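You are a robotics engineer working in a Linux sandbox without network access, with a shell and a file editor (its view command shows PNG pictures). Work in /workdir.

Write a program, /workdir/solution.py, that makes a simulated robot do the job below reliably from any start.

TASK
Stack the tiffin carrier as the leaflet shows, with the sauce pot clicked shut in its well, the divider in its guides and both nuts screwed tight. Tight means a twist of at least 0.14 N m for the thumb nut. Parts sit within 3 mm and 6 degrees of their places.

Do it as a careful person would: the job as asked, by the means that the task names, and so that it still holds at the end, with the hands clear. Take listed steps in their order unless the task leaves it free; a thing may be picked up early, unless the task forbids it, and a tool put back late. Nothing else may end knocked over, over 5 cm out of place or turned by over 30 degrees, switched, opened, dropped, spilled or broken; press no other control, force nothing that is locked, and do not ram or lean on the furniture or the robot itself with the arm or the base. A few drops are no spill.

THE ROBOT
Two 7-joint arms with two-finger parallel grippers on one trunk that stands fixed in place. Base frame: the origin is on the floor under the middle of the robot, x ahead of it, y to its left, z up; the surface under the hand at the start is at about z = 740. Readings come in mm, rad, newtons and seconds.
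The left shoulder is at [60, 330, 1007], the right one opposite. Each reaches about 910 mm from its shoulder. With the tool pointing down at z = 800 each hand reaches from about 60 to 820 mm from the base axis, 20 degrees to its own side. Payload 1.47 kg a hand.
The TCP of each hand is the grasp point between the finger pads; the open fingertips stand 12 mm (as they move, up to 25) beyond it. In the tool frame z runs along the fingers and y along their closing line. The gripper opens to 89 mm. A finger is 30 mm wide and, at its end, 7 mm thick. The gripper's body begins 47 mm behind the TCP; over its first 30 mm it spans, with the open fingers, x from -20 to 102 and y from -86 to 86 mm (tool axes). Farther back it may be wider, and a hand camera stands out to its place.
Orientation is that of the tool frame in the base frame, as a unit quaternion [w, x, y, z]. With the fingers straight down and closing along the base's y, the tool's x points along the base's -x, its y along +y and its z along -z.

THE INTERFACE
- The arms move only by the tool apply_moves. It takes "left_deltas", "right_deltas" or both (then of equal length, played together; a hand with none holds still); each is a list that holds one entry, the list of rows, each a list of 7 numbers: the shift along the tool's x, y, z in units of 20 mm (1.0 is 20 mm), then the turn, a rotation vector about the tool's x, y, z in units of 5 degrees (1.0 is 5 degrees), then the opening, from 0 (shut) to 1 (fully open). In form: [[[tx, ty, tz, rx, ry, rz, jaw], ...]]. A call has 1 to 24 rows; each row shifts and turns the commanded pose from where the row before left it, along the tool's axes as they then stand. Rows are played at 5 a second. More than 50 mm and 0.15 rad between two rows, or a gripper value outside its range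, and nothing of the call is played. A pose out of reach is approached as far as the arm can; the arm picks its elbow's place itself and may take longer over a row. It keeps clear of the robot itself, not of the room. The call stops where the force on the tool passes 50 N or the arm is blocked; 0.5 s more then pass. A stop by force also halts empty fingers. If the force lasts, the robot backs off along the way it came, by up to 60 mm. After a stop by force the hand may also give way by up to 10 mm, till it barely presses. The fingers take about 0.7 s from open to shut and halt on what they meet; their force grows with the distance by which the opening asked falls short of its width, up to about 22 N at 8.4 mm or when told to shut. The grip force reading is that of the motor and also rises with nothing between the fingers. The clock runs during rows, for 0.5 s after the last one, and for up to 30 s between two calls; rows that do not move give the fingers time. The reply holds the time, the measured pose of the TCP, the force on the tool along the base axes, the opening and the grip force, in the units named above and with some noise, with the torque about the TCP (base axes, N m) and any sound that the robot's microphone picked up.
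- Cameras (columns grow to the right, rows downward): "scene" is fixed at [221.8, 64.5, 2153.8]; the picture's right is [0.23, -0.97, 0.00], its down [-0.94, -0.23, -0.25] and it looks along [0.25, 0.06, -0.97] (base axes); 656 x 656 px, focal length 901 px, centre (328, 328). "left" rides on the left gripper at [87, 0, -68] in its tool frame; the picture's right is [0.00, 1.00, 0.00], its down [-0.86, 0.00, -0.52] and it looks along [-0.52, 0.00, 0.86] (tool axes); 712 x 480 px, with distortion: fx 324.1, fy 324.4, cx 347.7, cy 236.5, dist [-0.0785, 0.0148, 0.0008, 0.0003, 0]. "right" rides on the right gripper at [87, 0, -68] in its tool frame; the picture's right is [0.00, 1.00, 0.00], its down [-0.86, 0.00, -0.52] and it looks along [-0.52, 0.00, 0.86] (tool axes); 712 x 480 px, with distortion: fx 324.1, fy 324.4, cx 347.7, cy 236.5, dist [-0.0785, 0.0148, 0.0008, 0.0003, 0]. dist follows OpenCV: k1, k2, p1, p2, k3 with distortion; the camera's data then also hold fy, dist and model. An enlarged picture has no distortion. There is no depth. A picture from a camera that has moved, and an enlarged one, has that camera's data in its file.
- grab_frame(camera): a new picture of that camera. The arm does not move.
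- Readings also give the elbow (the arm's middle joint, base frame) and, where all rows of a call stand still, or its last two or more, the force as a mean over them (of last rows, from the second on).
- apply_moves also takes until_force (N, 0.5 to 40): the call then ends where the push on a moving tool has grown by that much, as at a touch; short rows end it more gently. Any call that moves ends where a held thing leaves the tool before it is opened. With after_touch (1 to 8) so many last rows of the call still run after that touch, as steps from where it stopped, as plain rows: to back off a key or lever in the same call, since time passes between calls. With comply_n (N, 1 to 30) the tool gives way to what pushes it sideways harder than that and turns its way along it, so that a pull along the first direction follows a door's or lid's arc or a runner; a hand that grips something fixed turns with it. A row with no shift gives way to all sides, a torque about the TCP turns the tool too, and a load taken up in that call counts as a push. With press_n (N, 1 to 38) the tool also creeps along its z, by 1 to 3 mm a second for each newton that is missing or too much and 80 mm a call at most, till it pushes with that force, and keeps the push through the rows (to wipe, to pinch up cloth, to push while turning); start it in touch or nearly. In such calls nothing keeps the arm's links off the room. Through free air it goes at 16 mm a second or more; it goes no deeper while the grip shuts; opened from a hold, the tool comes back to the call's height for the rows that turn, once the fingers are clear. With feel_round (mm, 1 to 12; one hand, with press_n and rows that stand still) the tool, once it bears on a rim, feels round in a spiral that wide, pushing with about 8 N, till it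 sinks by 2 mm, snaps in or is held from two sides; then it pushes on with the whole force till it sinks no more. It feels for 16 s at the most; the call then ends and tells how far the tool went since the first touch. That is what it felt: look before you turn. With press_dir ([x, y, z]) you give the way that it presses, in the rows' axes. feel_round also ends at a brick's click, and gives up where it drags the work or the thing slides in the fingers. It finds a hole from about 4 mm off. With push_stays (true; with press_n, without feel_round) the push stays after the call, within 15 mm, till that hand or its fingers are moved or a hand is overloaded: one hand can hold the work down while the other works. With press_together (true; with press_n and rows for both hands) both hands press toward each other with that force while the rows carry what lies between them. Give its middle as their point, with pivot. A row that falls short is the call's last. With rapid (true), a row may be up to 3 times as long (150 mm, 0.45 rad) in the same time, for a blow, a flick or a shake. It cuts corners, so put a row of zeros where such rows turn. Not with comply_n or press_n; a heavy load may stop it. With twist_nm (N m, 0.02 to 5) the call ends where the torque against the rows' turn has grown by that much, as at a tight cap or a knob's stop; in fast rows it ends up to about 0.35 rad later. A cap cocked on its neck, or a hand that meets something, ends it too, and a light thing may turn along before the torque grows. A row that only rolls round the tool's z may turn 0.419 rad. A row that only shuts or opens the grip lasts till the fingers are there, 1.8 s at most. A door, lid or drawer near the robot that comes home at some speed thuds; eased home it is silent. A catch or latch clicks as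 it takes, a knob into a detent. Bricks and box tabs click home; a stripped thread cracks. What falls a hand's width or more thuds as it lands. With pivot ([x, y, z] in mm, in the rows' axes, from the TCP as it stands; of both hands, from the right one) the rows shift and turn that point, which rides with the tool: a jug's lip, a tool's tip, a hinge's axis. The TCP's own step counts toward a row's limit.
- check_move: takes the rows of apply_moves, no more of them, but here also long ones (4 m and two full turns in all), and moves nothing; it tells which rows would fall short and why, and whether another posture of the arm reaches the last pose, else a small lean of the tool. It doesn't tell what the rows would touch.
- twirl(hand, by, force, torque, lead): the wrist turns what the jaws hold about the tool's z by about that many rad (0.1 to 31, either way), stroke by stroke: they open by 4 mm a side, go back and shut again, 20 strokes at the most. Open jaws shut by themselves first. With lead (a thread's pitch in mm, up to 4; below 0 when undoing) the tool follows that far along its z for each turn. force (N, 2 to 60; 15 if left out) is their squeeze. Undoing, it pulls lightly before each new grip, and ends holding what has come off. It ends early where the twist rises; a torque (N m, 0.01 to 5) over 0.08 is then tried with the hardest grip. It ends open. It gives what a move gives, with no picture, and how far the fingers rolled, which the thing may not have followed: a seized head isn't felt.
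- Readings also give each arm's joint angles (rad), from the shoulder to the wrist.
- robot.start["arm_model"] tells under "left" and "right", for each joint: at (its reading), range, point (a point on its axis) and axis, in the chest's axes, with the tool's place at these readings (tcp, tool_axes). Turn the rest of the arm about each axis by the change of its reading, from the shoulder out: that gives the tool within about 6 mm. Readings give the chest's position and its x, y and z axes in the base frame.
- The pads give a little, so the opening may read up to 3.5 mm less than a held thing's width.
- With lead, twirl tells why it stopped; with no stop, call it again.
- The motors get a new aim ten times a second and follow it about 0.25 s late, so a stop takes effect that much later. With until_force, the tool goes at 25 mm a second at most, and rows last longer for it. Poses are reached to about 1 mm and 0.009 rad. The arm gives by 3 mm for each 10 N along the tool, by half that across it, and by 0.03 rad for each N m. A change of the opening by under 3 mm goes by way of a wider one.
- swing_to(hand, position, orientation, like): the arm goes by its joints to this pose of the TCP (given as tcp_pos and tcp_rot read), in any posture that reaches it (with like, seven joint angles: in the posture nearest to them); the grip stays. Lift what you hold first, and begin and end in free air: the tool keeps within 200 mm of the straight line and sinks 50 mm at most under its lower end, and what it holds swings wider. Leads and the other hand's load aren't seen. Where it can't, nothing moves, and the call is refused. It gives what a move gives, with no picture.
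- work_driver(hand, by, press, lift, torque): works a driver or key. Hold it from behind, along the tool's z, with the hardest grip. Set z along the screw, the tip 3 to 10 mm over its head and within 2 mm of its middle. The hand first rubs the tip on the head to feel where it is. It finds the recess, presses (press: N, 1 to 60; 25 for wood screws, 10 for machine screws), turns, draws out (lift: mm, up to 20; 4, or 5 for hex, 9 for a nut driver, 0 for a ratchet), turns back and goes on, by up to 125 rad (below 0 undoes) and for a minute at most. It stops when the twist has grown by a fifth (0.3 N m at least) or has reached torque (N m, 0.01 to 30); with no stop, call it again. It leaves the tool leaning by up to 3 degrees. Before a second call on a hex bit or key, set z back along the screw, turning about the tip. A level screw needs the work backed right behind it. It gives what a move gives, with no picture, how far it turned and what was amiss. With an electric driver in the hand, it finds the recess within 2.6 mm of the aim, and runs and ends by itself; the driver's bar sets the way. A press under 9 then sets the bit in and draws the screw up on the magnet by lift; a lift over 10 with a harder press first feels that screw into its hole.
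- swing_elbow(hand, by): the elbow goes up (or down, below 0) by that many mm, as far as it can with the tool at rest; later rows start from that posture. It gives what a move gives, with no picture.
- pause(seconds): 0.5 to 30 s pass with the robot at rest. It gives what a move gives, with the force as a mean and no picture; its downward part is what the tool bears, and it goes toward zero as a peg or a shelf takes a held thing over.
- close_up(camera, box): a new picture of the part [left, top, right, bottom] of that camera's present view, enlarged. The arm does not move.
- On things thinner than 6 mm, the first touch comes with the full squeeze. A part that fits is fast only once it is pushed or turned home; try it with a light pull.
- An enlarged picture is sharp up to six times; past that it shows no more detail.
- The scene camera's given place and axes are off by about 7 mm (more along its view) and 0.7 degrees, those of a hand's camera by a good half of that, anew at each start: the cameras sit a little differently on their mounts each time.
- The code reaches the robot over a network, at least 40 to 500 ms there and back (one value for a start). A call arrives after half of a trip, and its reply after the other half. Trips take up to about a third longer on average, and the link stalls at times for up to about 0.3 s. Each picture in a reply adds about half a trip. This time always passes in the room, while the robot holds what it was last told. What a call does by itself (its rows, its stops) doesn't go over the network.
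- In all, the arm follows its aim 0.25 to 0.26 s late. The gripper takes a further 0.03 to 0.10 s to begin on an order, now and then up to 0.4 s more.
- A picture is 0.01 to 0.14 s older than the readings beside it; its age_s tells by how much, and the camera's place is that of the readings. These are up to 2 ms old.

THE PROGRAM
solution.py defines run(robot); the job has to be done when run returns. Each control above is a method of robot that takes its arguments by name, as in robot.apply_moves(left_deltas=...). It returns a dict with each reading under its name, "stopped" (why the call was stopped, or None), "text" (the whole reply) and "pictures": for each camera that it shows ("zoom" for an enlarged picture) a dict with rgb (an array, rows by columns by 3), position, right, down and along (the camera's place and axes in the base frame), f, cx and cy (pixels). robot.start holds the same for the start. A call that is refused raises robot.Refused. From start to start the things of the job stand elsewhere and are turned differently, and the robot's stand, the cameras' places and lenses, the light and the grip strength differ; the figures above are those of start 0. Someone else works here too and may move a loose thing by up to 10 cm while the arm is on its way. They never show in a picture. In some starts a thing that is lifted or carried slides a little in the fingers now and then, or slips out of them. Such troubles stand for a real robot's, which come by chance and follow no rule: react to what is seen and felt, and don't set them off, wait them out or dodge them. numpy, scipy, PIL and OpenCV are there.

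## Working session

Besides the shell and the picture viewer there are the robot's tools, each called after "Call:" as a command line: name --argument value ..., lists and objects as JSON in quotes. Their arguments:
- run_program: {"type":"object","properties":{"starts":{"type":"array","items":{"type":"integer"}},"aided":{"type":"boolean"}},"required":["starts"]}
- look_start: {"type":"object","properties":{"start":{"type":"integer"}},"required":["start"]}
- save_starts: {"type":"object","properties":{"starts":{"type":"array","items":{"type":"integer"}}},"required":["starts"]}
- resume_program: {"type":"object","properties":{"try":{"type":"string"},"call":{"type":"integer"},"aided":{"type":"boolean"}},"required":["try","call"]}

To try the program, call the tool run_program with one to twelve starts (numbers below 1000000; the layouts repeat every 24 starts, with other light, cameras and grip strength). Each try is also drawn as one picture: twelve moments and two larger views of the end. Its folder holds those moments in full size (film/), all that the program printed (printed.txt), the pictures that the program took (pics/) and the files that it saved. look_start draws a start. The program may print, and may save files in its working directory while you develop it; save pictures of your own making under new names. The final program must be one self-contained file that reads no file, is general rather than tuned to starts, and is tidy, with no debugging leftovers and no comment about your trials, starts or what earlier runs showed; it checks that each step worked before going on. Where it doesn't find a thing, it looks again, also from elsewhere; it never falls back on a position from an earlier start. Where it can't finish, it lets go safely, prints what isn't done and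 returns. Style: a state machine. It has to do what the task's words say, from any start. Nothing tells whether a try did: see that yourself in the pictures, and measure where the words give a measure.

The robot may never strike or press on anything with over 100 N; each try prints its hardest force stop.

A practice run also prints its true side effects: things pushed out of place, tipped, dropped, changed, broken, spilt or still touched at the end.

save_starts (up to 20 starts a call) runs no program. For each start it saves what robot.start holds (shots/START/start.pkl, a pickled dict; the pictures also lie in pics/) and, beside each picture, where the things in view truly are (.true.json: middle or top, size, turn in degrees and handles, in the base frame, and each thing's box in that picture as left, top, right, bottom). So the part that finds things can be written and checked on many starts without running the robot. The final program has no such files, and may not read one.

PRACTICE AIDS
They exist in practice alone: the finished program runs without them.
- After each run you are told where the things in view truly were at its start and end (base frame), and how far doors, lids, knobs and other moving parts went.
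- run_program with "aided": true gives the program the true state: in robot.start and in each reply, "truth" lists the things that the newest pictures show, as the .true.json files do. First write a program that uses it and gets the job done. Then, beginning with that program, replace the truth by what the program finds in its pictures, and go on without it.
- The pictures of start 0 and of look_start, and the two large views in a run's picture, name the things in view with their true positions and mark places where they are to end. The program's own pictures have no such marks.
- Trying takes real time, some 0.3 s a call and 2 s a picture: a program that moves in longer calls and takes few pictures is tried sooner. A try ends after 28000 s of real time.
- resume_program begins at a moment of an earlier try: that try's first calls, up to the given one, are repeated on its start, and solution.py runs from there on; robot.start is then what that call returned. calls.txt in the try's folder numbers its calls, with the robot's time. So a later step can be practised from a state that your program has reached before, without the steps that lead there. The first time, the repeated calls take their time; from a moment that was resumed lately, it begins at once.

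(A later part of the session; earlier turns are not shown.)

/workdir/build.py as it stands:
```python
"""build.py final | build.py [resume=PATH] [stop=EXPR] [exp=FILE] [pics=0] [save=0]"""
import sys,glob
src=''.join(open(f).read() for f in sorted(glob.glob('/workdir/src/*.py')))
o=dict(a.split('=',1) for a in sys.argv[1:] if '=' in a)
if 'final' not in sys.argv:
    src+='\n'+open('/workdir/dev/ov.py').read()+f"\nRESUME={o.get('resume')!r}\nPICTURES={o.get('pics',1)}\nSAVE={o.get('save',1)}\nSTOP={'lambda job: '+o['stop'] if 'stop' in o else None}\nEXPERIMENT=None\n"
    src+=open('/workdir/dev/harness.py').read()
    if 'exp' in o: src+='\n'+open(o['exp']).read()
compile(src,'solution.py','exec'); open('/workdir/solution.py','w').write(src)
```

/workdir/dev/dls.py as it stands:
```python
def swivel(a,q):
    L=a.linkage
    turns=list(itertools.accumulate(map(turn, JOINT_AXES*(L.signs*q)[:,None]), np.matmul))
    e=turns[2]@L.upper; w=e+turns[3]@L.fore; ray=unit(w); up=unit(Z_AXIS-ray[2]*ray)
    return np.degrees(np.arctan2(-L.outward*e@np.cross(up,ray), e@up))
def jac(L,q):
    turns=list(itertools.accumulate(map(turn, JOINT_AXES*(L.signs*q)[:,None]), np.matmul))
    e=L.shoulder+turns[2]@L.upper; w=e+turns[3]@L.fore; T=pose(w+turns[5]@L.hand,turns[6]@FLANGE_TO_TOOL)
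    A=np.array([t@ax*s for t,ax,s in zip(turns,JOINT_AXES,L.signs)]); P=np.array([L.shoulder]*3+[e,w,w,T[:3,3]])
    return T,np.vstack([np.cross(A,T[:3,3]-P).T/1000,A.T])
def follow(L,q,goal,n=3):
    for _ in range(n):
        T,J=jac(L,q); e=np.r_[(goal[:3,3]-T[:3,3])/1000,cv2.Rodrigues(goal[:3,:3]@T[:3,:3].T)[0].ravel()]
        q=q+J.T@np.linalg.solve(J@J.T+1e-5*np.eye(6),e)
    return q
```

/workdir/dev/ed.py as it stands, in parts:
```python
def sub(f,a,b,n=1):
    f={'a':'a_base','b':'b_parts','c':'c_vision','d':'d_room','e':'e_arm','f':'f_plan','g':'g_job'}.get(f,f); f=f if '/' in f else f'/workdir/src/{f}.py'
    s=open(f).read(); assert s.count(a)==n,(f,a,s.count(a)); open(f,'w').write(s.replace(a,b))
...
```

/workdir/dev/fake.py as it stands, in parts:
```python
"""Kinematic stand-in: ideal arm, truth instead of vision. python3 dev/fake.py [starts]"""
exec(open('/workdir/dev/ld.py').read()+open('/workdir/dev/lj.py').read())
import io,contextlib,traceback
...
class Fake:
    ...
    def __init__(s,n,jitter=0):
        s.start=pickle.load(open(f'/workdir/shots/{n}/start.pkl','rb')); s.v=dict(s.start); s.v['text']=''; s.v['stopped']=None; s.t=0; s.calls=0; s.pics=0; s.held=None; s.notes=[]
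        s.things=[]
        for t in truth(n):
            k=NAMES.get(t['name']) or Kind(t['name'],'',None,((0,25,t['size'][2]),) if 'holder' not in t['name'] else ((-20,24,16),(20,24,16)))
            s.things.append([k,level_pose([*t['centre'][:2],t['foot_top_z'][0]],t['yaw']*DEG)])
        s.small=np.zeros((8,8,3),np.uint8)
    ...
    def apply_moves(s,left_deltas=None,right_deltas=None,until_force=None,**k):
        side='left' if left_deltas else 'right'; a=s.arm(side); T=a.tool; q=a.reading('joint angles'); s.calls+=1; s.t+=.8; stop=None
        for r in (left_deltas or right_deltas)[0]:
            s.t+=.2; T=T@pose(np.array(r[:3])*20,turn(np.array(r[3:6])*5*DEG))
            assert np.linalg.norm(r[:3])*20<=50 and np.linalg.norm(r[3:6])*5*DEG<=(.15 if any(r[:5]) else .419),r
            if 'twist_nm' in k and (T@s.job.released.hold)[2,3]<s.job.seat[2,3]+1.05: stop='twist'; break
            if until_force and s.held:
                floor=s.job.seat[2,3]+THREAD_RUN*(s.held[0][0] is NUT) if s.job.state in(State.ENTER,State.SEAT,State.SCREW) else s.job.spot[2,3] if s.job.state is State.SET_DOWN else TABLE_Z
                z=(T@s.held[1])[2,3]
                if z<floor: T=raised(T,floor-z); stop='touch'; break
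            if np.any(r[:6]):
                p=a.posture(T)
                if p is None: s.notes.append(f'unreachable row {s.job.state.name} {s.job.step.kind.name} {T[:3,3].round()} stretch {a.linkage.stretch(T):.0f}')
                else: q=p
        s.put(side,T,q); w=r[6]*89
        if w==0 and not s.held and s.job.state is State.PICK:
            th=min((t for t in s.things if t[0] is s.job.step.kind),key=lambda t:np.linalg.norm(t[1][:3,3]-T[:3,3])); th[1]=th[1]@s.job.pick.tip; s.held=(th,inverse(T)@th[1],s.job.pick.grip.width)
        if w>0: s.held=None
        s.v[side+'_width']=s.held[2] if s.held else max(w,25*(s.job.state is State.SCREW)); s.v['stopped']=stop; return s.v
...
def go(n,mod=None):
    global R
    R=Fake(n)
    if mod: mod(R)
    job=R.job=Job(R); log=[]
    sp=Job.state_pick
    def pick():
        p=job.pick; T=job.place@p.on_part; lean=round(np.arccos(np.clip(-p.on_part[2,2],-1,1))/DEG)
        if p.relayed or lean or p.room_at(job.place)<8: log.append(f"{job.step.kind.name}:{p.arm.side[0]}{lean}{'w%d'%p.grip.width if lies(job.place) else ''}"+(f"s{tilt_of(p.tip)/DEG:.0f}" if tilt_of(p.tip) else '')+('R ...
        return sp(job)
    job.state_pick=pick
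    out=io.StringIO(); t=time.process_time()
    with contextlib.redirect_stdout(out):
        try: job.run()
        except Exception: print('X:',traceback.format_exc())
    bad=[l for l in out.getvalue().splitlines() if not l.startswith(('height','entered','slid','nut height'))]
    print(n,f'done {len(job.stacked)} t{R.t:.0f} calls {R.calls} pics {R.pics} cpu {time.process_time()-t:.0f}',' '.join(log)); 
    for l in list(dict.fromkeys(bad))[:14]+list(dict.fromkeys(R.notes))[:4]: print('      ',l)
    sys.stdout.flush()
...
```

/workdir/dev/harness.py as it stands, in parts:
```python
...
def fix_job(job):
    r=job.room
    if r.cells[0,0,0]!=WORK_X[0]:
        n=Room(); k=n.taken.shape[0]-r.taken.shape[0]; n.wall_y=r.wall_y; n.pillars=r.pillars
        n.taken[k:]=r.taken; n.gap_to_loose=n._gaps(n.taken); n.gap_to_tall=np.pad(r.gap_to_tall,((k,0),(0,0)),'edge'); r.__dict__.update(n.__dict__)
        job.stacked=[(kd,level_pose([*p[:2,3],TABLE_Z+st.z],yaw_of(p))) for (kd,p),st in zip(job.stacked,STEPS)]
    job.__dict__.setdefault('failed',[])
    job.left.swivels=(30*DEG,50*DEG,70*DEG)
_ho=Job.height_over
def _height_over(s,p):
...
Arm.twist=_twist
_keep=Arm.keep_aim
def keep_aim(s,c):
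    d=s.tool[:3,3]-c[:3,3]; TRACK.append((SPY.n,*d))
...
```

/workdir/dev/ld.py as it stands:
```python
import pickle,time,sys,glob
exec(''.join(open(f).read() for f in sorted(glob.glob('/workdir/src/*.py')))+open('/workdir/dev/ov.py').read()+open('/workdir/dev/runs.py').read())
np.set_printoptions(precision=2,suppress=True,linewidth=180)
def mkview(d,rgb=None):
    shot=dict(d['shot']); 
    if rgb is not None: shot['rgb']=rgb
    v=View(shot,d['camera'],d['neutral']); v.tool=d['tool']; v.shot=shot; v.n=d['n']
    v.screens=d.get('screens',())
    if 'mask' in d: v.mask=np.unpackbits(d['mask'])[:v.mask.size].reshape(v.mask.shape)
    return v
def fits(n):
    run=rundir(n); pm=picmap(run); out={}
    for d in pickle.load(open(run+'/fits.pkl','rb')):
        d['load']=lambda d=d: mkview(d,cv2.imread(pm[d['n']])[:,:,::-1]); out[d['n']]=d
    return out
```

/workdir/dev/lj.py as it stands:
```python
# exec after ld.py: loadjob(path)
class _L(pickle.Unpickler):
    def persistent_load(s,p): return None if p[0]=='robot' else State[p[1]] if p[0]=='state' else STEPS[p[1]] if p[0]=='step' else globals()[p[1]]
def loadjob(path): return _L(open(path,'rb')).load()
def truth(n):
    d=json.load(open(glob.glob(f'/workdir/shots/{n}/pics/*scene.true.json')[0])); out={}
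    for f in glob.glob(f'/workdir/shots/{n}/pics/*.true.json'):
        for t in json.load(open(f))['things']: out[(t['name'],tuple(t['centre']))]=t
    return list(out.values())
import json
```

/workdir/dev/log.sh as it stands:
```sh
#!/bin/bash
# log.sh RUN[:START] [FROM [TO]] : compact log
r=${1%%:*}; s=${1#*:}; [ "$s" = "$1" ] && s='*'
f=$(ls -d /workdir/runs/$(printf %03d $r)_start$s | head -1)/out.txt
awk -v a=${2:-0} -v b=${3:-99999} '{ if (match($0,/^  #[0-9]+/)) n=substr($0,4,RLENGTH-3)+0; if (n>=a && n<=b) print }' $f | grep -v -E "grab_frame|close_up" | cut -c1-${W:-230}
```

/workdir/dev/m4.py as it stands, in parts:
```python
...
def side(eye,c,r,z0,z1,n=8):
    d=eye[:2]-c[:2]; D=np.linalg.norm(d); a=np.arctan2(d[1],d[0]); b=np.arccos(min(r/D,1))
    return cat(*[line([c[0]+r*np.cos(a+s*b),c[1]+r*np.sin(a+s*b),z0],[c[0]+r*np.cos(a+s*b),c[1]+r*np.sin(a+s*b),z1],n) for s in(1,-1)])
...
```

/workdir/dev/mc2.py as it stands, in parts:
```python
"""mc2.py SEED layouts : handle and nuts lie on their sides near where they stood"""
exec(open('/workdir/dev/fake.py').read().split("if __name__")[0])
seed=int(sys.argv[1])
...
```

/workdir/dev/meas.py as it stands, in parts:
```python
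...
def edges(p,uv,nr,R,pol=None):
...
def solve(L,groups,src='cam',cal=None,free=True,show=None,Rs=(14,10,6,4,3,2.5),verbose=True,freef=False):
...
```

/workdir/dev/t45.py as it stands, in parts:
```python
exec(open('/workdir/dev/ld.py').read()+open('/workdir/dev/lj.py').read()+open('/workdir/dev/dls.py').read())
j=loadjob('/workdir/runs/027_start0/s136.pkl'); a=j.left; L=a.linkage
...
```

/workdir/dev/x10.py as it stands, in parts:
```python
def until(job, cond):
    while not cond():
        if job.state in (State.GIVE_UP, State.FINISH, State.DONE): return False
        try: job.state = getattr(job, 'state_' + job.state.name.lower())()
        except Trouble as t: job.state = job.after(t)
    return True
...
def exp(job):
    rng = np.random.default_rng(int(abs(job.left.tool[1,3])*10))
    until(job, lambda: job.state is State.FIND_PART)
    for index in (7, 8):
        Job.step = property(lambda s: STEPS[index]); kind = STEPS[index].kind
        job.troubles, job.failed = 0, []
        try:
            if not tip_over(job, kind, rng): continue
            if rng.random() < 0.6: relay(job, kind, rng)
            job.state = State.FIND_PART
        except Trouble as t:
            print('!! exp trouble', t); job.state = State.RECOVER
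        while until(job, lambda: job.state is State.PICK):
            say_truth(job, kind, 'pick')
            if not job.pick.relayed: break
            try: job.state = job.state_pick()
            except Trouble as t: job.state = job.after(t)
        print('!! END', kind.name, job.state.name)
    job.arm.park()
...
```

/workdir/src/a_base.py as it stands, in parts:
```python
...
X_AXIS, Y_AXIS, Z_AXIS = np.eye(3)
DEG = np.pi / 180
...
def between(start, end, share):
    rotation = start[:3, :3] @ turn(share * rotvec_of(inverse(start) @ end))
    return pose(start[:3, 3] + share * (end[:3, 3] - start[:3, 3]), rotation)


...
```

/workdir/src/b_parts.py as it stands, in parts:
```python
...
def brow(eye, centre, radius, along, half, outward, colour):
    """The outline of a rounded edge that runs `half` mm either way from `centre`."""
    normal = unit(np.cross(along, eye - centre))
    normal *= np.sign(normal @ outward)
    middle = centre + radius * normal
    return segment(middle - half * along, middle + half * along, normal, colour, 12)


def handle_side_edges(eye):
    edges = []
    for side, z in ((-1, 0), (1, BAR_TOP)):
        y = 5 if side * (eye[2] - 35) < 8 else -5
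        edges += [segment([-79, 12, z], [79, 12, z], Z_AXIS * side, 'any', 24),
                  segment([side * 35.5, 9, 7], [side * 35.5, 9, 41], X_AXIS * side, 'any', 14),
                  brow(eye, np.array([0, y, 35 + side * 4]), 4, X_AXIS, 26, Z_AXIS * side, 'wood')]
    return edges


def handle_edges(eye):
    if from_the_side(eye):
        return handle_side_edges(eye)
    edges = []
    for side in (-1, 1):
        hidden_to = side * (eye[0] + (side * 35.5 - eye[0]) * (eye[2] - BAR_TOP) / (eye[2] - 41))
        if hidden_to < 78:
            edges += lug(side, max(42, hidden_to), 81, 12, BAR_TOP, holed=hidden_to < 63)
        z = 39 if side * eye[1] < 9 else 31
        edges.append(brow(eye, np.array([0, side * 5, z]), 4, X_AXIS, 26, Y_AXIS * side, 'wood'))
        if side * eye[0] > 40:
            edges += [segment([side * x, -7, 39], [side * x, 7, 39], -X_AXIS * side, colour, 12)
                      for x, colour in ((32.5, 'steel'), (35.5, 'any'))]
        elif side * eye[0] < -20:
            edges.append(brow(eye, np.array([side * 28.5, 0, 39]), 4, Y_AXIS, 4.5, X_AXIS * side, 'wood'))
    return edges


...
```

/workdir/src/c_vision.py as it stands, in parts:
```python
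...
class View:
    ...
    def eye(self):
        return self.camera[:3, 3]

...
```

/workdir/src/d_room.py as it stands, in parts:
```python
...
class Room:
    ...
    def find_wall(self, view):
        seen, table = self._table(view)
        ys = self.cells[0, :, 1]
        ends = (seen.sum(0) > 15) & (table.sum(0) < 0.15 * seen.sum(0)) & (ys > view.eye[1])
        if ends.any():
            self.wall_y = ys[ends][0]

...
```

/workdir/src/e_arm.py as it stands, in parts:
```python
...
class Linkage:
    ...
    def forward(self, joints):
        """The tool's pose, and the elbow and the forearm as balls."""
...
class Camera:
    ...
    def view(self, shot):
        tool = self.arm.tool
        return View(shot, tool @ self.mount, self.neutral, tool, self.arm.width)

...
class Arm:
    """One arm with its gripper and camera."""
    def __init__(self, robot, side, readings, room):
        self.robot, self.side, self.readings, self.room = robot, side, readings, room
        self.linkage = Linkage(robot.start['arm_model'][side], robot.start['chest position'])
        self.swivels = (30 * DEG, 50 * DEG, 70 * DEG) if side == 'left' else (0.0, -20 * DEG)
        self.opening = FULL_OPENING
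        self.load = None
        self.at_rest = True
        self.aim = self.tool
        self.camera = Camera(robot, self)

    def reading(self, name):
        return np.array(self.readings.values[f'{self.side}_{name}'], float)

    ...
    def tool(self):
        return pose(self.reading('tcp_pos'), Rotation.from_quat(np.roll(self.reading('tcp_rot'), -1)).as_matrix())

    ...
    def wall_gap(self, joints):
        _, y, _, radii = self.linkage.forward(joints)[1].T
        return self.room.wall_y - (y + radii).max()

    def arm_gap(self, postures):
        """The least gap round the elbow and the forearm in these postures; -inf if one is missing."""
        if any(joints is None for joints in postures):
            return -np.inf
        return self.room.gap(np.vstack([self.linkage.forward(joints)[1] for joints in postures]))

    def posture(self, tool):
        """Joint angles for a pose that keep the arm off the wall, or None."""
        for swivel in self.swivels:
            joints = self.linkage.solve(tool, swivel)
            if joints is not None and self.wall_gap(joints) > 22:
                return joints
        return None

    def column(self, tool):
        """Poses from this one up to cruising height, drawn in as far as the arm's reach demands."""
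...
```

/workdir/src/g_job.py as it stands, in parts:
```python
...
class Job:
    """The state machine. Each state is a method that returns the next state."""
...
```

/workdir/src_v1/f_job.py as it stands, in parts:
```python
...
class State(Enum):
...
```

```bash
cd /workdir; cat dev/mc2.py; cat dev/ed.py; python3 - <<'EOF'
s=open('/workdir/dev/fake.py').read()
s=s.replace("+open('/workdir/dev/lj.py').read())","+open('/workdir/dev/lj.py').read()+open('/workdir/dev/dls.py').read())",1)
s=s.replace("""                else: q=p
""","""                q=follow(a.linkage,follow(a.linkage,q,between(a.linkage.forward(q)[0],T,.5),1),T,2)
                m=dict(arm=a.arm_gap([q]),limit=np.minimum(q-a.linkage.low,a.linkage.high-q).min()*100)
                if side=='left': m.update(sw=swivel(a,q),wall=a.wall_gap(q))
                for kk,vv in m.items():
                    if vv<s.worst.get(kk,(1e9,))[0]: s.worst[kk]=(round(vv),f'{side[0]} {s.job.state.name[:6]}{len(s.job.stacked)} {T[:3,3].round()}')
""")
s=s.replace("s.notes=[]\n","s.notes=[]; s.worst={}\n",1)
s=s.replace("    for l in list(dict.fromkeys(bad))","    print('      ',' | '.join(f'{k} {v[0]} {v[1]}' for k,v in R.worst.items()))\n    for l in list(dict.fromkeys(bad))")
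open('/workdir/dev/fake.py','w').write(s)
EOF
(python3 dev/fake.py 9 16 0 > /tmp/a.txt &  python3 dev/fake.py 19 3 7 > /tmp/b.txt; wait); cat /tmp/a.txt /tmp/b.txt | cut -c1-220
```

```text
"""mc2.py SEED layouts : handle and nuts lie on their sides near where they stood"""
exec(open('/workdir/dev/fake.py').read().split("if __name__")[0])
seed=int(sys.argv[1])
def pts(k,P): return np.array([(*moved(P,[x,0,z])[:2],r) for x,r,t in k.bulk for z in (0,t)])
_fp=Job.state_find_part; seen=set()
def fp(job):
    key=(LAY,len(job.stacked)); kind=job.step.kind
    if key not in seen and kind in TIPPED:
        seen.add(key); rng=np.random.default_rng(seed*10000+LAY*100+key[1])
        th=next((t for t in R.things if t[0] is kind and t[1][2,3]<746),None)
        if th is None: return _fp(job)
        for _ in range(200):
            c=th[1][:2,3] if rng.random()<.5 else np.array([rng.uniform(420,640),rng.uniform(-120,380)])
            T=TIPPED[kind].at(c+rng.uniform(-30,30,2),rng.uniform(0,2*np.pi)); A=pts(kind,T)
            ok=(A[:,1]+A[:,2]).max()<job.room.wall_y-5 and not((A[:,0]+A[:,2]>856)&(A[:,1]>-20)).any()
            for t in R.things:
                if t is not th and t[1][2,3]<755:
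                    B=pts(t[0],t[1]); ok&=(np.linalg.norm(A[:,None,:2]-B[None,:,:2],axis=2)-A[:,None,2]-B[None,:,2]).min()>25
            if ok: break
        th[1]=T; R.notes.append(f'{kind.name} at {T[:2,3].round()} yaw {yaw_of(T)/DEG:.0f} frame {job.frame[:2,3].round()}')
    return _fp(job)
Job.state_find_part=fp
for LAY in map(int,sys.argv[2:]): go(LAY)
def sub(f,a,b,n=1):
    f={'a':'a_base','b':'b_parts','c':'c_vision','d':'d_room','e':'e_arm','f':'f_plan','g':'g_job'}.get(f,f); f=f if '/' in f else f'/workdir/src/{f}.py'
    s=open(f).read(); assert s.count(a)==n,(f,a,s.count(a)); open(f,'w').write(s.replace(a,b))
def between_marks(f,a,b,new):
    f={'a':'a_base','b':'b_parts','c':'c_vision','d':'d_room','e':'e_arm','f':'f_plan','g':'g_job'}.get(f,f); f=f if '/' in f else f'/workdir/src/{f}.py'
    s=open(f).read(); assert s.count(a)==1,(a,s.count(a)); i=s.index(a); j=s.index(b,i+1) if b else len(s); open(f,'w').write(s[:i]+new+s[j:])
9 done 10 t1444 calls 727 pics 185 cpu 15 stopper:r0Rg36 divider:l2s2g30 lid:r10Rg35 handle:r30Rg91
       arm 49 l ALIGN1 [470. 389. 849.] | limit 40 l PICK1 [ 432.  383. 1025.] | sw 4 l FIND_P1 [ 523.  173. 1017.] | wall 49 l ALIGN1 [470. 389. 849.]
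16 done 10 t1372 calls 699 pics 181 cpu 13 divider:l30s2g14 lid:r0Rg25 handle:r10Rg27
       arm -27 l PICK1 [434. 313. 774.] | limit 29 l PICK1 [ 395.  316. 1025.] | sw -11 l PICK1 [434. 313. 774.] | wall -27 l PICK1 [434. 313. 774.]
       unreachable row ALIGN green tin [ 708.  180. 1012.] stretch 640
0 done 10 t1407 calls 719 pics 184 cpu 14 sauce pot:l20Rg13 lid:r10Rg37 handle:r10Rg27
       arm 18 l PICK1 [785.  88. 778.] | limit 38 l FIND_P0 [ 402.  373. 1017.] | sw 10 l FIND_P4 [ 555.  197. 1025.] | wall 42 l ALIGN0 [480. 395. 889.]
19 done 10 t1412 calls 721 pics 185 cpu 15 lid:l10Rg46 handle:r20Rg29 nut:l10Rg7
       arm 54 l PICK6 [729.  56. 776.] | limit 21 l CALIBR0 [ 365.  372. 1025.] | sw -8 l PICK1 [405. 220. 774.] | wall 105 l PICK1 [405. 220. 774.]
3 done 10 t1372 calls 697 pics 180 cpu 13 lid:r0Rg67 handle:r30Rg26
       arm -15 l PICK8 [421. 229. 772.] | limit -25 l ALIGN8 [421. 229. 822.] | sw -12 l PICK8 [421. 229. 772.] | wall -15 l PICK8 [421. 229. 772.]
7 done 10 t1343 calls 688 pics 178 cpu 14 stopper:l10Rg25 divider:l30g7 handle:r20Rg27
       arm 37 l PICK2 [750. 128. 774.] | limit 26 l FIND_P8 [ 356.  241. 1017.] | sw -3 l PICK8 [392. 229. 772.] | wall 40 l PICK3 [710. 440. 994.]
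```

```bash
cd /workdir; python3 - <<'EOF'
exec(open('dev/ed.py').read())
sub('e',"""        self.swivels = (30 * DEG, 50 * DEG, 70 * DEG) if side == 'left' else (0.0, -20 * DEG)
""","")
sub('e','''        """Joint angles for a pose that keep the arm off the wall, or None."""
        for swivel in self.swivels:
            joints = self.linkage.solve(tool, swivel)
''','''        """Joint angles for a pose that keep the arm off the wall, or None.

        Near the shoulder the elbow drifts outward as the hand goes down, so there the left one starts farther in.
        """
        span = np.linalg.norm((tool[:3, 3] - self.linkage.shoulder)[:2])
        for swivel in (np.interp(span, (400, 540), (50, 30)), 50, 70) if self.side == 'left' else (0, -20):
            joints = self.linkage.solve(tool, swivel * DEG)
''')
EOF
cat > dev/both.sh <<'EOF'
#!/bin/bash
# both.sh "cmd" list1 / list2
cmd=$1; shift; all="$*"
($cmd ${all%%/*} > /tmp/a.txt 2>&1 & $cmd ${all##*/} > /tmp/b.txt 2>&1; wait); cat /tmp/a.txt /tmp/b.txt | sed 's/  */ /g; s/\. / /g' | cut -c1-${W:-200}
EOF
chmod +x dev/both.sh; time dev/both.sh "python3 dev/fake.py" $(seq 0 11) / $(seq 12 23)
```

```text
0 done 10 t1406 calls 718 pics 183 cpu 14 sauce pot:l20Rg13 lid:r10Rg37 handle:r10Rg27
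 arm 18 l PICK1 [785 88 778.] | limit 43 l FIND_P2 [ 436 129 1017.] | sw 10 l FIND_P4 [ 555 197 1025.] | wall 58 l PICK3 [ 711 358 1019.]
1 done 10 t1351 calls 691 pics 178 cpu 13 divider:l10g6 lid:l20Rg18 handle:r20Rg38 nut:l0g8
 arm 18 l PICK6 [751 0 777.] | limit 21 l FIND_P1 [ 370 174 1017.] | sw 16 l FIND_P6 [587 182 999.] | wall 45 l ALIGN3 [ 683 378 1025.]
2 done 10 t1384 calls 699 pics 178 cpu 14 divider:l10g33 handle:r30Rg44 nut:r50Rg6
 arm 42 l CALIBR0 [681 382 974.] | limit 30 l FIND_P2 [ 393 146 1017.] | sw 15 l FIND_P6 [ 561 144 1025.] | wall 42 l CALIBR0 [681 382 974.]
3 done 10 t1372 calls 697 pics 180 cpu 14 lid:r0Rg67 handle:r30Rg26
 arm 46 l ALIGN3 [ 697 379 1025.] | limit 24 l FIND_P9 [ 373 183 1018.] | sw 13 l ALIGN0 [561 154 987.] | wall 46 l ALIGN3 [ 697 379 1025.]
4 done 10 t1363 calls 694 pics 178 cpu 14 handle:r10Rg25 nut:l20Rg6
 arm 10 l PICK8 [813 239 776.] | limit 33 l FIND_P0 [ 355 419 1017.] | sw 14 l FIND_P6 [ 583 214 1025.] | wall 57 l ALIGN3 [ 675 489 1025.]
5 done 10 t1423 calls 722 pics 184 cpu 16 divider:l21s6g27 lid:r10Rg28 handle:r50Rg18 nut:l10Rg8
 arm 24 l PICK8 [722 44 774.] | limit 30 l CALIBR0 [ 357 334 1017.] | sw 16 l ALIGN0 [576 140 987.] | wall 81 l CALIBR0 [ 335 384 1016.]
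6 done 10 t1369 calls 696 pics 178 cpu 13 lid:r10Rg49 handle:r30Rg42
 arm 14 l SURVEY0 [ 464 402 1025.] | limit 14 l SURVEY0 [ 464 402 1025.] | sw 4 l SURVEY0 [ 464 402 1025.] | wall 14 l SURVEY0 [ 464 402 1025.]
7 done 10 t1346 calls 688 pics 177 cpu 13 stopper:l10Rg25 divider:l30g7 handle:r20Rg27
 arm 37 l PICK2 [750 128 774.] | limit 26 l FIND_P8 [ 356 241 1017.] | sw 11 l FIND_P6 [ 568 236 1025.] | wall 40 l PICK3 [710 440 994.]
8 done 10 t1370 calls 696 pics 179 cpu 13 divider:l10g7 lid:r0Rg43 handle:r30Rg79
 arm -20 l SURVEY0 [ 495 303 1025.] | limit 8 l SURVEY0 [ 495 303 1025.] | sw -9 l SURVEY0 [ 495 303 1025.] | wall -20 l SURVEY0 [ 495 303 1025.]
9 done 10 t1444 calls 727 pics 185 cpu 15 stopper:r0Rg36 divider:l2s2g30 lid:r10Rg35 handle:r30Rg91
 arm 52 l PICK9 [698 271 772.] | limit 44 l PICK2 [ 378 -128 1025.] | sw 4 l FIND_P1 [ 523 173 1017.] | wall 55 l PICK3 [729 371 969.]
10 done 10 t1325 calls 670 pics 173 cpu 12 divider:l20s2g11 handle:r30Rg43
 arm 59 l CALIBR0 [ 545 383 1025.] | limit 28 l FIND_P1 [ 343 274 1017.] | sw 17 l FIND_P6 [ 587 165 1025.] | wall 59 l CALIBR0 [ 545 383 1025.]
11 done 10 t1414 calls 722 pics 186 cpu 14 stopper:l20Rg6 divider:l10g8 lid:r0Rg41 handle:r30Rg44 nut:l0g6
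 arm 14 l PICK2 [819 146 775.] | limit 30 l ALIGN9 [ 548 106 1022.] | sw 19 l ALIGN5 [598 135 987.] | wall 53 l ALIGN3 [ 707 373 1025.]
12 done 10 t1368 calls 694 pics 178 cpu 13 divider:l12s12g26 lid:r0Rg42 handle:r50Rg63
 arm 26 l ALIGN1 [ 614 426 1024.] | limit 26 l FIND_P9 [ 386 130 1017.] | sw 16 l ALIGN0 [565 110 987.] | wall 26 l ALIGN1 [ 614 426 1024.]
13 done 10 t1361 calls 695 pics 179 cpu 13 handle:r10Rg75 nut:l20Rg18
 arm 18 l PICK8 [791 107 776.] | limit 26 l FIND_P9 [ 332 343 1017.] | sw 22 l SCREW9 [503 207 938.] | wall 104 l CALIBR0 [ 510 471 1025.]
14 done 10 t1362 calls 693 pics 178 cpu 14 divider:l10g41 lid:r0Rg43 handle:r20Rg60
 arm -7 l SURVEY0 [ 464 265 1025.] | limit 17 l SURVEY0 [ 464 265 1021.] | sw -8 l SURVEY0 [ 464 265 1021.] | wall -7 l SURVEY0 [ 464 265 1025.]
15 done 10 t1372 calls 697 pics 179 cpu 14 divider:l20g22 handle:r0Rg18 nut:l10Rg5
 arm 43 l ALIGN3 [ 710 386 1014.] | limit 28 l FIND_P5 [ 405 28 1025.] | sw 15 l FIND_P6 [ 574 164 1025.] | wall 43 l ALIGN3 [ 710 386 1014.]
16 done 10 t1379 calls 700 pics 180 cpu 14 divider:l30s2g14 lid:r0Rg25 handle:r10Rg27
 arm 14 l PICK4 [770 68 790.] | limit 39 l CALIBR0 [ 425 -37 1025.] | sw 17 l ALIGN0 [590 151 987.] | wall 47 l ALIGN3 [720 386 989.]
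 unreachable row ALIGN green tin [ 708 180 1012.] stretch 640
17 done 10 t1413 calls 720 pics 185 cpu 15 stopper:l10Rg18 divider:l6s6g26 lid:r10Rg32 handle:r0Rg67
 arm 52 l SET_DO2 [700 220 775.] | limit 36 l FIND_P9 [ 403 175 1017.] | sw 24 l SEAT7 [620 125 978.] | wall 53 l CALIBR0 [ 560 391 1025.]
18 done 10 t1307 calls 667 pics 173 cpu 12 divider:l10g23 handle:r20Rg73
 arm 67 l PICK6 [622 -30 774.] | limit 26 l SURVEY0 [ 432 313 1025.] | sw 13 l FIND_P1 [ 561 150 1017.] | wall 82 l CALIBR0 [ 465 382 1025.]
19 done 10 t1403 calls 718 pics 184 cpu 15 lid:l10Rg46 handle:r20Rg29 nut:l10Rg7
 arm 54 l PICK6 [729 56 776.] | limit 29 l FIND_P1 [ 369 232 1017.] | sw 9 l FIND_P6 [ 559 254 1025.] | wall 108 l PICK3 [714 421 994.]
20 done 10 t1371 calls 697 pics 179 cpu 13 divider:l31s6g5 lid:r20Rg48 handle:r0Rg26
 arm 67 l PICK4 [758 143 790.] | limit 22 l FIND_P2 [ 387 44 1017.] | sw 20 l ENTER3 [595 93 974.] | wall 76 l ALIGN0 [ 464 386 1025.]
21 done 10 t1427 calls 723 pics 184 cpu 15 divider:l2s2g44 lid:r10Rg53 handle:r0Rg91 nut:r30Rg6
 arm 53 l PICK8 [720 208 772.] | limit 29 l SURVEY0 [ 439 354 1025.] | sw 10 l FIND_P6 [530 132 999.] | wall 69 l ALIGN3 [ 704 352 1025.]
22 done 10 t1354 calls 692 pics 178 cpu 14 handle:r0Rg21 nut:l10Rg4
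 arm 47 l PICK9 [640 20 772.] | limit 19 l SURVEY0 [ 475 339 1025.] | sw 10 l FIND_P6 [ 539 158 1025.] | wall 70 l ALIGN3 [ 675 351 1025.]
23 done 10 t1369 calls 694 pics 178 cpu 12 divider:l10g5 lid:r10Rg42 handle:r0Rg98
 arm 43 l PICK0 [667 379 999.] | limit 31 l FIND_P9 [ 337 117 1017.] | sw 17 l FIND_P6 [585 143 999.] | wall 43 l PICK0 [667 379 999.]
real	2m47.880s
user	5m31.686s
sys	0m0.853s
```

```bash
cd /workdir; cat > dev/t46.py <<'EOF'
exec(open('/workdir/dev/fake.py').read().split("if __name__")[0])
for n in range(24):
    R=Fake(n); j=R.job=Job(R); a=j.left; L=a.linkage; j.room.find_wall(a.camera.view(a.camera.shot)); q=q0=a.reading('joint angles'); out=[]
    col=a.column(a.tool)
    for T0,T in zip(col,col[1:]):
        for s in (.25,.5,.75,1): q=follow(L,q,between(T0,T,s),1)
        out.append(f'{swivel(a,q):.0f}/{a.wall_gap(q):.0f}')
    print(n,a.tool[:3,3].round(),q0[:3],f'{swivel(a,q0):.0f}/{a.wall_gap(q0):.0f}',' '.join(out))
EOF
python3 dev/t46.py; for d in runs/024_start56 runs/025_start80 runs/024_start62 runs/025_start78; do grep -E "^  #[1-8] " $d/out.txt | grep " l " | sed 's/F\[.*M\[[^]]*\]//' | cut -c1-200; echo; done
```

```text
0 [ 430.  368. 1032.] [-1.06 -0.54  0.77] 29/67 
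1 [ 396.  358. 1043.] [-0.71 -0.56  0.48] 21/68 
2 [ 502.  380. 1035.] [-0.49 -0.12  0.35] 3/36 
3 [ 396.  240. 1075.] [ 0.39 -0.45 -0.1 ] -4/-9 
4 [ 381.  429. 1062.] [-1.15 -0.64  0.62] 32/135 
5 [ 423.  326. 1017.] [-1.01 -0.61  0.81] 34/106 34/106
6 [ 464.  402. 1001.] [-0.42 -0.23  0.22] 4/14 4/14
7 [ 444.  382. 1031.] [-0.97 -0.42  0.7 ] 20/100 
8 [ 495.  303. 1016.] [ 0.83 -0.19 -0.71] -9/-20 -9/-20
9 [ 456.  279. 1026.] [ 0.43 -0.28 -0.26] -5/1 
10 [ 468.  302. 1033.] [ 0.4  -0.24 -0.3 ] -5/-5 
11 [ 405.  223. 1086.] [ 0.46 -0.4  -0.12] -4/-4 
12 [ 389.  250. 1080.] [ 0.37 -0.47 -0.1 ] -4/-15 
13 [ 456.  450. 1053.] [-1.27 -0.35  0.83] 20/105 
14 [464. 265. 996.] [ 0.64 -0.24 -0.44] -7/-5 -8/-7 -8/-7
15 [ 381.  374. 1079.] [-0.78 -0.6   0.46] 24/66 
16 [ 396.  240. 1054.] [ 0.39 -0.45 -0.1 ] -4/-2 
17 [ 387.  254. 1090.] [ 0.34 -0.48 -0.08] -4/-9 
18 [ 432.  313. 1016.] [-0.99 -0.58  0.84] 32/118 32/117
19 [ 422.  360. 1090.] [-1.2  -0.64  0.79] 39/186 
20 [ 371.  276. 1072.] [-0.87 -0.81  0.68] 46/154 
21 [ 439.  354. 1002.] [-0.99 -0.48  0.78] 25/79 25/79
22 [ 475.  339. 1021.] [-1.05 -0.36  0.89] 20/81 21/81
23 [ 380.  264. 1077.] [ 0.31 -0.52 -0.08] -4/-10 
  #2 4s swing l [508.0, 178.5, 1098.8] w88.8    POSTURE like [ 0.39 -0.1  -0.06  1.8   0.    1.34 -1.82] got [ 0.35 -0.1  -0.02  1.8   0.01  1.35 -1.82]
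  #3 8s swing l [509.1, 173.1, 1080.3] w88.8    POSTURE like [ 2.57  0.1  -2.25  1.8   0.    1.34 -1.82] got [ 2.44  0.13 -2.13  1.8   0.03  1.34 -1.84]
  #4 9s swing l [329.2, 319.9, 1060.4] w88.8    POSTURE like [ 2.57  0.8  -2.75  2.37  0.28  1.53 -0.8 ] got [ 2.48  0.84 -2.69  2.37  0.33  1.56 -0.85]
  #5 11s swing l [580.5, 330.9, 1037.0] w88.8    POSTURE like [ 1.92  0.5  -2.04  2.23  0.76  0.71 -0.54] got [ 1.89  0.52 -2.02  2.22  0.78  0.73 -0.55]
  #6 12s pause l [580.5, 330.5, 1037.0] w88.8   
  #8 15s swing l [486.4, 80.5, 1037.4] w88.8    POSTURE like [ 2.61  0.54 -2.19  2.31  0.75  0.71 -0.54] got [ 2.56  0.57 -2.16  2.31  0.8   0.73 -0.56]

  #2 5s swing l [536.5, 287.4, 1070.4] w88.9    POSTURE like [-1.07 -0.1   1.15  1.8   0.    1.34  0.97] got [-0.99 -0.08  1.09  1.8  -0.02  1.35  0.99]
  #3 10s swing l [533.2, 289.0, 1088.7] w88.9    POSTURE like [ 2.57  0.1  -2.5   1.8   0.    1.34  0.97] got [ 2.42  0.11 -2.35  1.8   0.02  1.34  0.95]
  #4 13s swing l [329.5, 319.9, 1059.6] w88.9    POSTURE like [ 2.57  0.81 -2.75  2.37  0.28  1.53 -0.8 ] got [ 2.53  0.82 -2.72  2.37  0.3   1.54 -0.82]
  #5 15s swing l [582.0, 330.4, 1036.3] w88.9    POSTURE like [ 1.91  0.5  -2.03  2.23  0.76  0.71 -0.54] got [ 1.88  0.52 -2.01  2.21  0.78  0.73 -0.55]
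  #6 16s pause l [581.8, 330.0, 1036.6] w88.9   
  #8 18s swing l [486.7, 79.4, 1036.5] w88.9    POSTURE like [ 2.6   0.54 -2.18  2.31  0.75  0.71 -0.54] got [ 2.57  0.57 -2.16  2.31  0.8   0.73 -0.57]

  #2 5s swing l [508.0, 178.4, 1097.9] w88.8    POSTURE like [ 0.47 -0.1  -0.15  1.8   0.    1.34 -1.78] got [ 0.37 -0.1  -0.05  1.8   0.01  1.35 -1.79]
  #3 8s swing l [509.3, 172.2, 1080.5] w88.8    POSTURE like [ 2.57  0.1  -2.25  1.8   0.    1.34 -1.78] got [ 2.44  0.12 -2.13  1.8   0.02  1.34 -1.8 ]
  #4 10s swing l [330.0, 320.2, 1059.7] w88.8    POSTURE like [ 2.57  0.8  -2.75  2.37  0.28  1.53 -0.8 ] got [ 2.48  0.83 -2.69  2.37  0.33  1.55 -0.85]
  #5 12s swing l [582.3, 330.3, 1036.8] w88.8    POSTURE like [ 1.91  0.5  -2.03  2.22  0.76  0.71 -0.54] got [ 1.89  0.51 -2.02  2.22  0.79  0.73 -0.55]
  #6 14s pause l [582.1, 330.4, 1037.1] w88.8   
  #8 16s swing l [487.1, 79.6, 1037.1] w88.8    POSTURE like [ 2.6   0.54 -2.19  2.31  0.75  0.71 -0.54] got [ 2.56  0.57 -2.16  2.31  0.8   0.73 -0.57]

  #3 6s swing l [534.4, 288.3, 1080.9] w89.0    POSTURE like [-0.82 -0.1   0.9   1.8   0.    1.34  1.01] got [-0.75 -0.09  0.84  1.8  -0.01  1.34  1.02]
  #4 11s swing l [532.9, 289.9, 1088.4] w89.0    POSTURE like [ 2.57  0.1  -2.5   1.8   0.    1.34  1.01] got [ 2.41  0.11 -2.35  1.8   0.02  1.35  0.99]
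  #5 14s swing l [330.2, 319.7, 1059.6] w89.0    POSTURE like [ 2.57  0.8  -2.75  2.37  0.28  1.53 -0.8 ] got [ 2.54  0.81 -2.73  2.37  0.3   1.54 -0.82]
  #6 16s swing l [581.8, 330.6, 1037.1] w89.0    POSTURE like [ 1.91  0.5  -2.03  2.22  0.76  0.71 -0.54] got [ 1.88  0.52 -2.02  2.21  0.79  0.73 -0.56]
  #7 17s pause l [581.7, 330.9, 1037.1] w89.0   
```

```bash
cd /workdir; W=170 dev/log.sh 27:111 112 122; ls runs/027_start111/f01[12]*; grep -h -B1 -A3 -E "w(69|70|71|68)\.[0-9] F.*" runs/02[3-6]_*/out.txt | grep "FIT.*handle" | cut -c1-150 | head; python3 - <<'EOF'
import cv2,glob,numpy as np
fs=sorted(glob.glob('/workdir/runs/027_start111/f01[12]*handle*'))[:2]
cv2.imwrite('/workdir/dev/o.png',np.hstack([cv2.resize(cv2.imread(f),(640,432)) for f in fs]))
EOF
```

```text
  #112 192s apply2 r [270.2, -479.9, 1059.9] w89.0 F[0.02, 0.1, -0.11] M[0.0, 0.0, 0.02]  
  #113 196s swing r [718.3, -192.7, 1025.3] w89.0 F[-0.5, 0.1, -0.7] M[0.01, 0.04, 0.01]  
  #114 199s apply8 r [719.9, -192.4, 833.6] w89.0 F[-0.9, 0.3, 0.2] M[-0.01, 0.02, -0.03]  
   miss [1.84 0.31 1.62]
  #115 200s pause r [719.6, -192.5, 833.1] w89.0 F[0.08, -0.02, 0.1] M[-0.02, 0.03, -0.01]  
 FIT fit_level handle_edges #116 at [ 722.56 -175.95  740.  ] yaw 164.0 tilt 0.0 moved [-0.08  0.37  0.  ] [ 0.    0.   -0.36] agree 0.78
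  #117 202s apply2 r [719.8, -185.2, 812.8] w89.0 F[0.0, -1.4, 0.1] M[0.03, 0.03, 0.01]  
  #118 204s apply7 r [722.9, -174.2, 780.4] w89.0 F[-0.3, 0.2, 0.3] M[0.0, 0.0, 0.02] {'until_force': 6} 
  #119 206s apply2 r [722.4, -174.2, 780.1] w70.9 F[-0.04, 0.16, 0.19] M[-0.05, 0.05, 0.03]  
  #120 207s pause r [722.2, -174.2, 780.0] w70.9 F[-0.1, -0.17, 0.23] M[-0.02, -0.1, -0.02]  
 FIT fit_level handle_edges #121 at [ 723.71 -173.38  740.  ] yaw 164.1 tilt 0.0 moved [1.15 2.57 0.  ] [0.   0.   0.09] agree 0.43
!! TROUBLE state_pick the handle does not sit in the fingers as planned
!! exp trouble the handle does not sit in the fingers as planned
== state_recover step 0 call 121 real 263
  #122 209s apply2 r [722.3, -174.2, 780.0] w78.4 F[0.13, 0.23, -0.01] M[0.01, 0.02, 0.03]  
runs/027_start111/f0116_fit_level_handle_edges.jpg
runs/027_start111/f0121_fit_level_handle_edges.jpg
runs/027_start111/f0129_fit_level_carrier_edges.jpg
 FIT fit_level handle_edges #472 at [ 876.16 -171.11  740.  ] yaw 142.3 tilt 0.0 moved [-0.75  1.03  0.  ] [0.   0.   0.24] agree 1.00
 FIT read_hold handle_edges #472 at [ 876.07 -171.27  740.03] yaw 142.3 tilt 0.3 moved [-0.09 -0.16  0.03] [ 0.29 -0.04 -0.01] agree 1.00
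 FIT read_hold handle_edges #478 at [580.51 -60.48 800.05] yaw 167.4 tilt 0.2 moved [0.06 0.11 0.13] [-0.49  0.01  0.07] agree 1.00
 FIT read_hold handle_edges #478 at [580.51 -60.48 800.05] yaw 167.4 tilt 0.1 moved [0.06 0.11 0.13] [-0.42  0.01  0.08] agree 1.00
 FIT fit_level handle_edges #488 at [ 722.01 -176.87  740.  ] yaw 163.8 tilt 0.0 moved [-0.53 -0.54  0.  ] [ 0.    0.   -0.04] agree 0.70
 FIT read_hold handle_edges #488 at [ 722.8  -176.2   740.86] yaw 163.8 tilt 1.9 moved [0.79 0.68 0.86] [-1.86 -0.02  0.02] agree 0.85
 FIT read_hold handle_edges #494 at [560.87 -98.68 800.58] yaw 163.7 tilt 1.9 moved [ 0.21 -0.25 -0.08] [ 0.05 -0.2  -0.14] agree 0.87
 FIT read_hold handle_edges #494 at [560.87 -98.68 800.58] yaw 163.7 tilt 1.9 moved [ 0.21 -0.25 -0.08] [ 0.05 -0.21 -0.14] agree 0.87
 FIT fit_level handle_edges #511 at [ 741.6  -172.89  740.  ] yaw 14.8 tilt 0.0 moved [-0.25 -0.13  0.  ] [ 0.   0.  -0.1] agree 0.79
 FIT read_hold handle_edges #511 at [ 741.64 -172.73  739.86] yaw 14.9 tilt 0.6 moved [ 0.04  0.16 -0.14] [0.58 0.07 0.06] agree 0.88
```

View /workdir/dev/o.png

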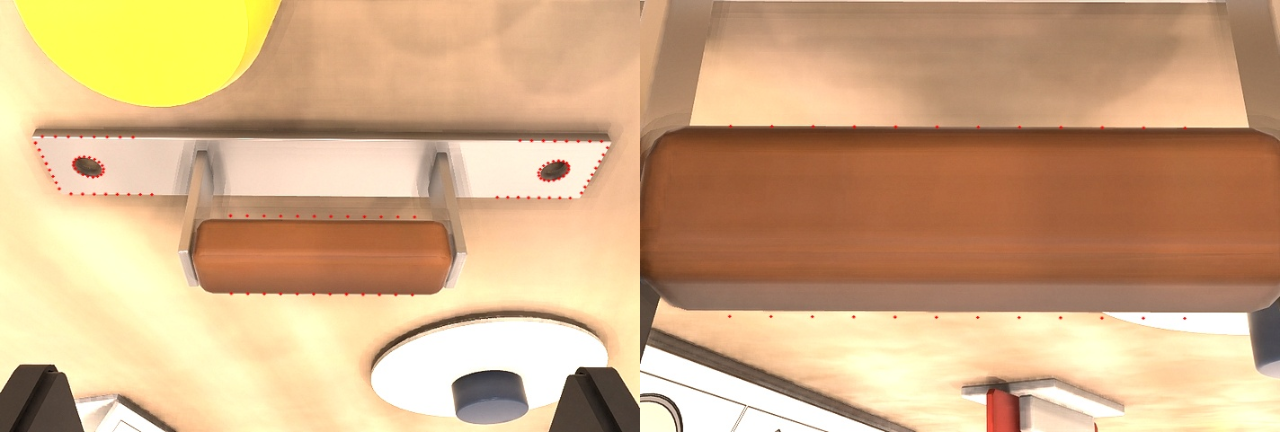

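```bash
cd /workdir; python3 - <<'EOF'
exec(open('dev/ed.py').read())
sub('b',"""        z = 39 if side * eye[1] < 9 else 31
        edges.append(brow(eye, np.array([0, side * 5, z]), 4, X_AXIS, 26, Y_AXIS * side, 'wood'))
""","""        z = 38 if side * eye[1] < 9 else 32
        edges.append(brow(eye, np.array([0, side * 4, z]), 5, X_AXIS, 26, Y_AXIS * side, 'wood'))
""")
sub('b',"""        y = 5 if side * (eye[2] - 35) < 8 else -5
""","""        y = 4 if side * (eye[2] - 35) < 8 else -4
""")
sub('b',"np.array([0, y, 35 + side * 4]), 4,","np.array([0, y, 35 + side * 3]), 5,")
sub('e',"(400, 540)","(420, 620)")
sub('/workdir/dev/x10.py',"""        try:
            if not tip_over""","""        until(job, lambda: job.state is State.PICK and not job.pick.relayed)
        try:
            if not tip_over""")
sub('/workdir/dev/x10.py',"""        job.troubles, job.failed = 0, []
""","""        job.troubles, job.failed, job.state = 0, [], State.FIND_PART
""")
sub('/workdir/dev/harness.py',"    job.left.swivels=(30*DEG,50*DEG,70*DEG)\n","")
sub('/workdir/dev/harness.py',"_keep=Arm.keep_aim\n","""_call=Arm.call
def call(s,c,**k):
    r=_call(s,c,**k)
    if s.side=='left' and SPY.n>6:
        g=s.wall_gap(s.reading('joint angles'))
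        if g<25: print('!! wall gap',round(g))
    return r
Arm.call=call
_keep=Arm.keep_aim
""")
EOF
dev/both.sh "python3 dev/fake.py" 9 0 12 3 / 19 21 16 2
```

```text
9 done 10 t1439 calls 725 pics 184 cpu 14 stopper:r0Rg36 divider:l2s2g30 lid:r10Rg35 handle:r30Rg91
 arm 52 l PICK9 [698 271 772.] | limit 45 l FIND_P8 [ 418 198 1017.] | sw 5 l FIND_P6 [ 523 173 1025.] | wall 55 l PICK3 [729 371 969.]
0 done 10 t1402 calls 717 pics 183 cpu 14 sauce pot:l20Rg13 lid:r10Rg37 handle:r10Rg27
 arm 18 l PICK1 [785 88 778.] | limit 43 l PICK0 [480 395 789.] | sw 10 l FIND_P4 [ 555 197 1025.] | wall 58 l PICK3 [ 711 358 1019.]
12 done 10 t1372 calls 695 pics 178 cpu 14 divider:l12s12g26 lid:r0Rg42 handle:r50Rg63
 arm 26 l ALIGN1 [ 614 426 1024.] | limit 26 l FIND_P9 [ 386 130 1017.] | sw 16 l ALIGN0 [565 110 987.] | wall 26 l ALIGN1 [ 614 426 1024.]
3 done 10 t1363 calls 694 pics 179 cpu 13 lid:r0Rg67 handle:r30Rg26
 arm 46 l ALIGN3 [ 697 379 1025.] | limit 24 l FIND_P9 [ 373 183 1018.] | sw 13 l ALIGN0 [561 154 987.] | wall 46 l ALIGN3 [ 697 379 1025.]
19 done 10 t1395 calls 716 pics 184 cpu 14 lid:l10Rg46 handle:r20Rg29 nut:l10Rg7
 arm 54 l PICK6 [729 56 776.] | limit 29 l FIND_P1 [ 369 232 1017.] | sw 9 l FIND_P6 [ 559 254 1025.] | wall 108 l PICK3 [714 421 994.]
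21 done 10 t1427 calls 723 pics 184 cpu 15 divider:l2s2g44 lid:r10Rg53 handle:r0Rg91 nut:r30Rg6
 arm 53 l PICK8 [720 208 772.] | limit 29 l SURVEY0 [ 439 354 1025.] | sw 12 l FIND_P4 [ 537 107 1025.] | wall 69 l ALIGN3 [ 704 352 1025.]
16 done 10 t1375 calls 699 pics 180 cpu 14 divider:l30s2g14 lid:r0Rg25 handle:r10Rg27
 arm 14 l PICK4 [770 68 790.] | limit 39 l FIND_P1 [ 395 316 1017.] | sw 17 l ALIGN0 [590 151 987.] | wall 47 l ALIGN3 [720 386 989.]
 unreachable row ALIGN green tin [ 708 180 1012.] stretch 640
2 done 10 t1376 calls 697 pics 178 cpu 14 divider:l10g33 handle:r30Rg44 nut:r50Rg6
 arm 43 l CALIBR0 [681 382 974.] | limit 30 l FIND_P2 [ 393 146 1017.] | sw 15 l FIND_P6 [ 561 144 1025.] | wall 43 l CALIBR0 [681 382 974.]
```

```bash
cd /workdir; sed -i 's/(420, 620)/(400, 540)/' src/e_arm.py; python3 build.py exp=dev/x10.py
```

```text
(no output)
```

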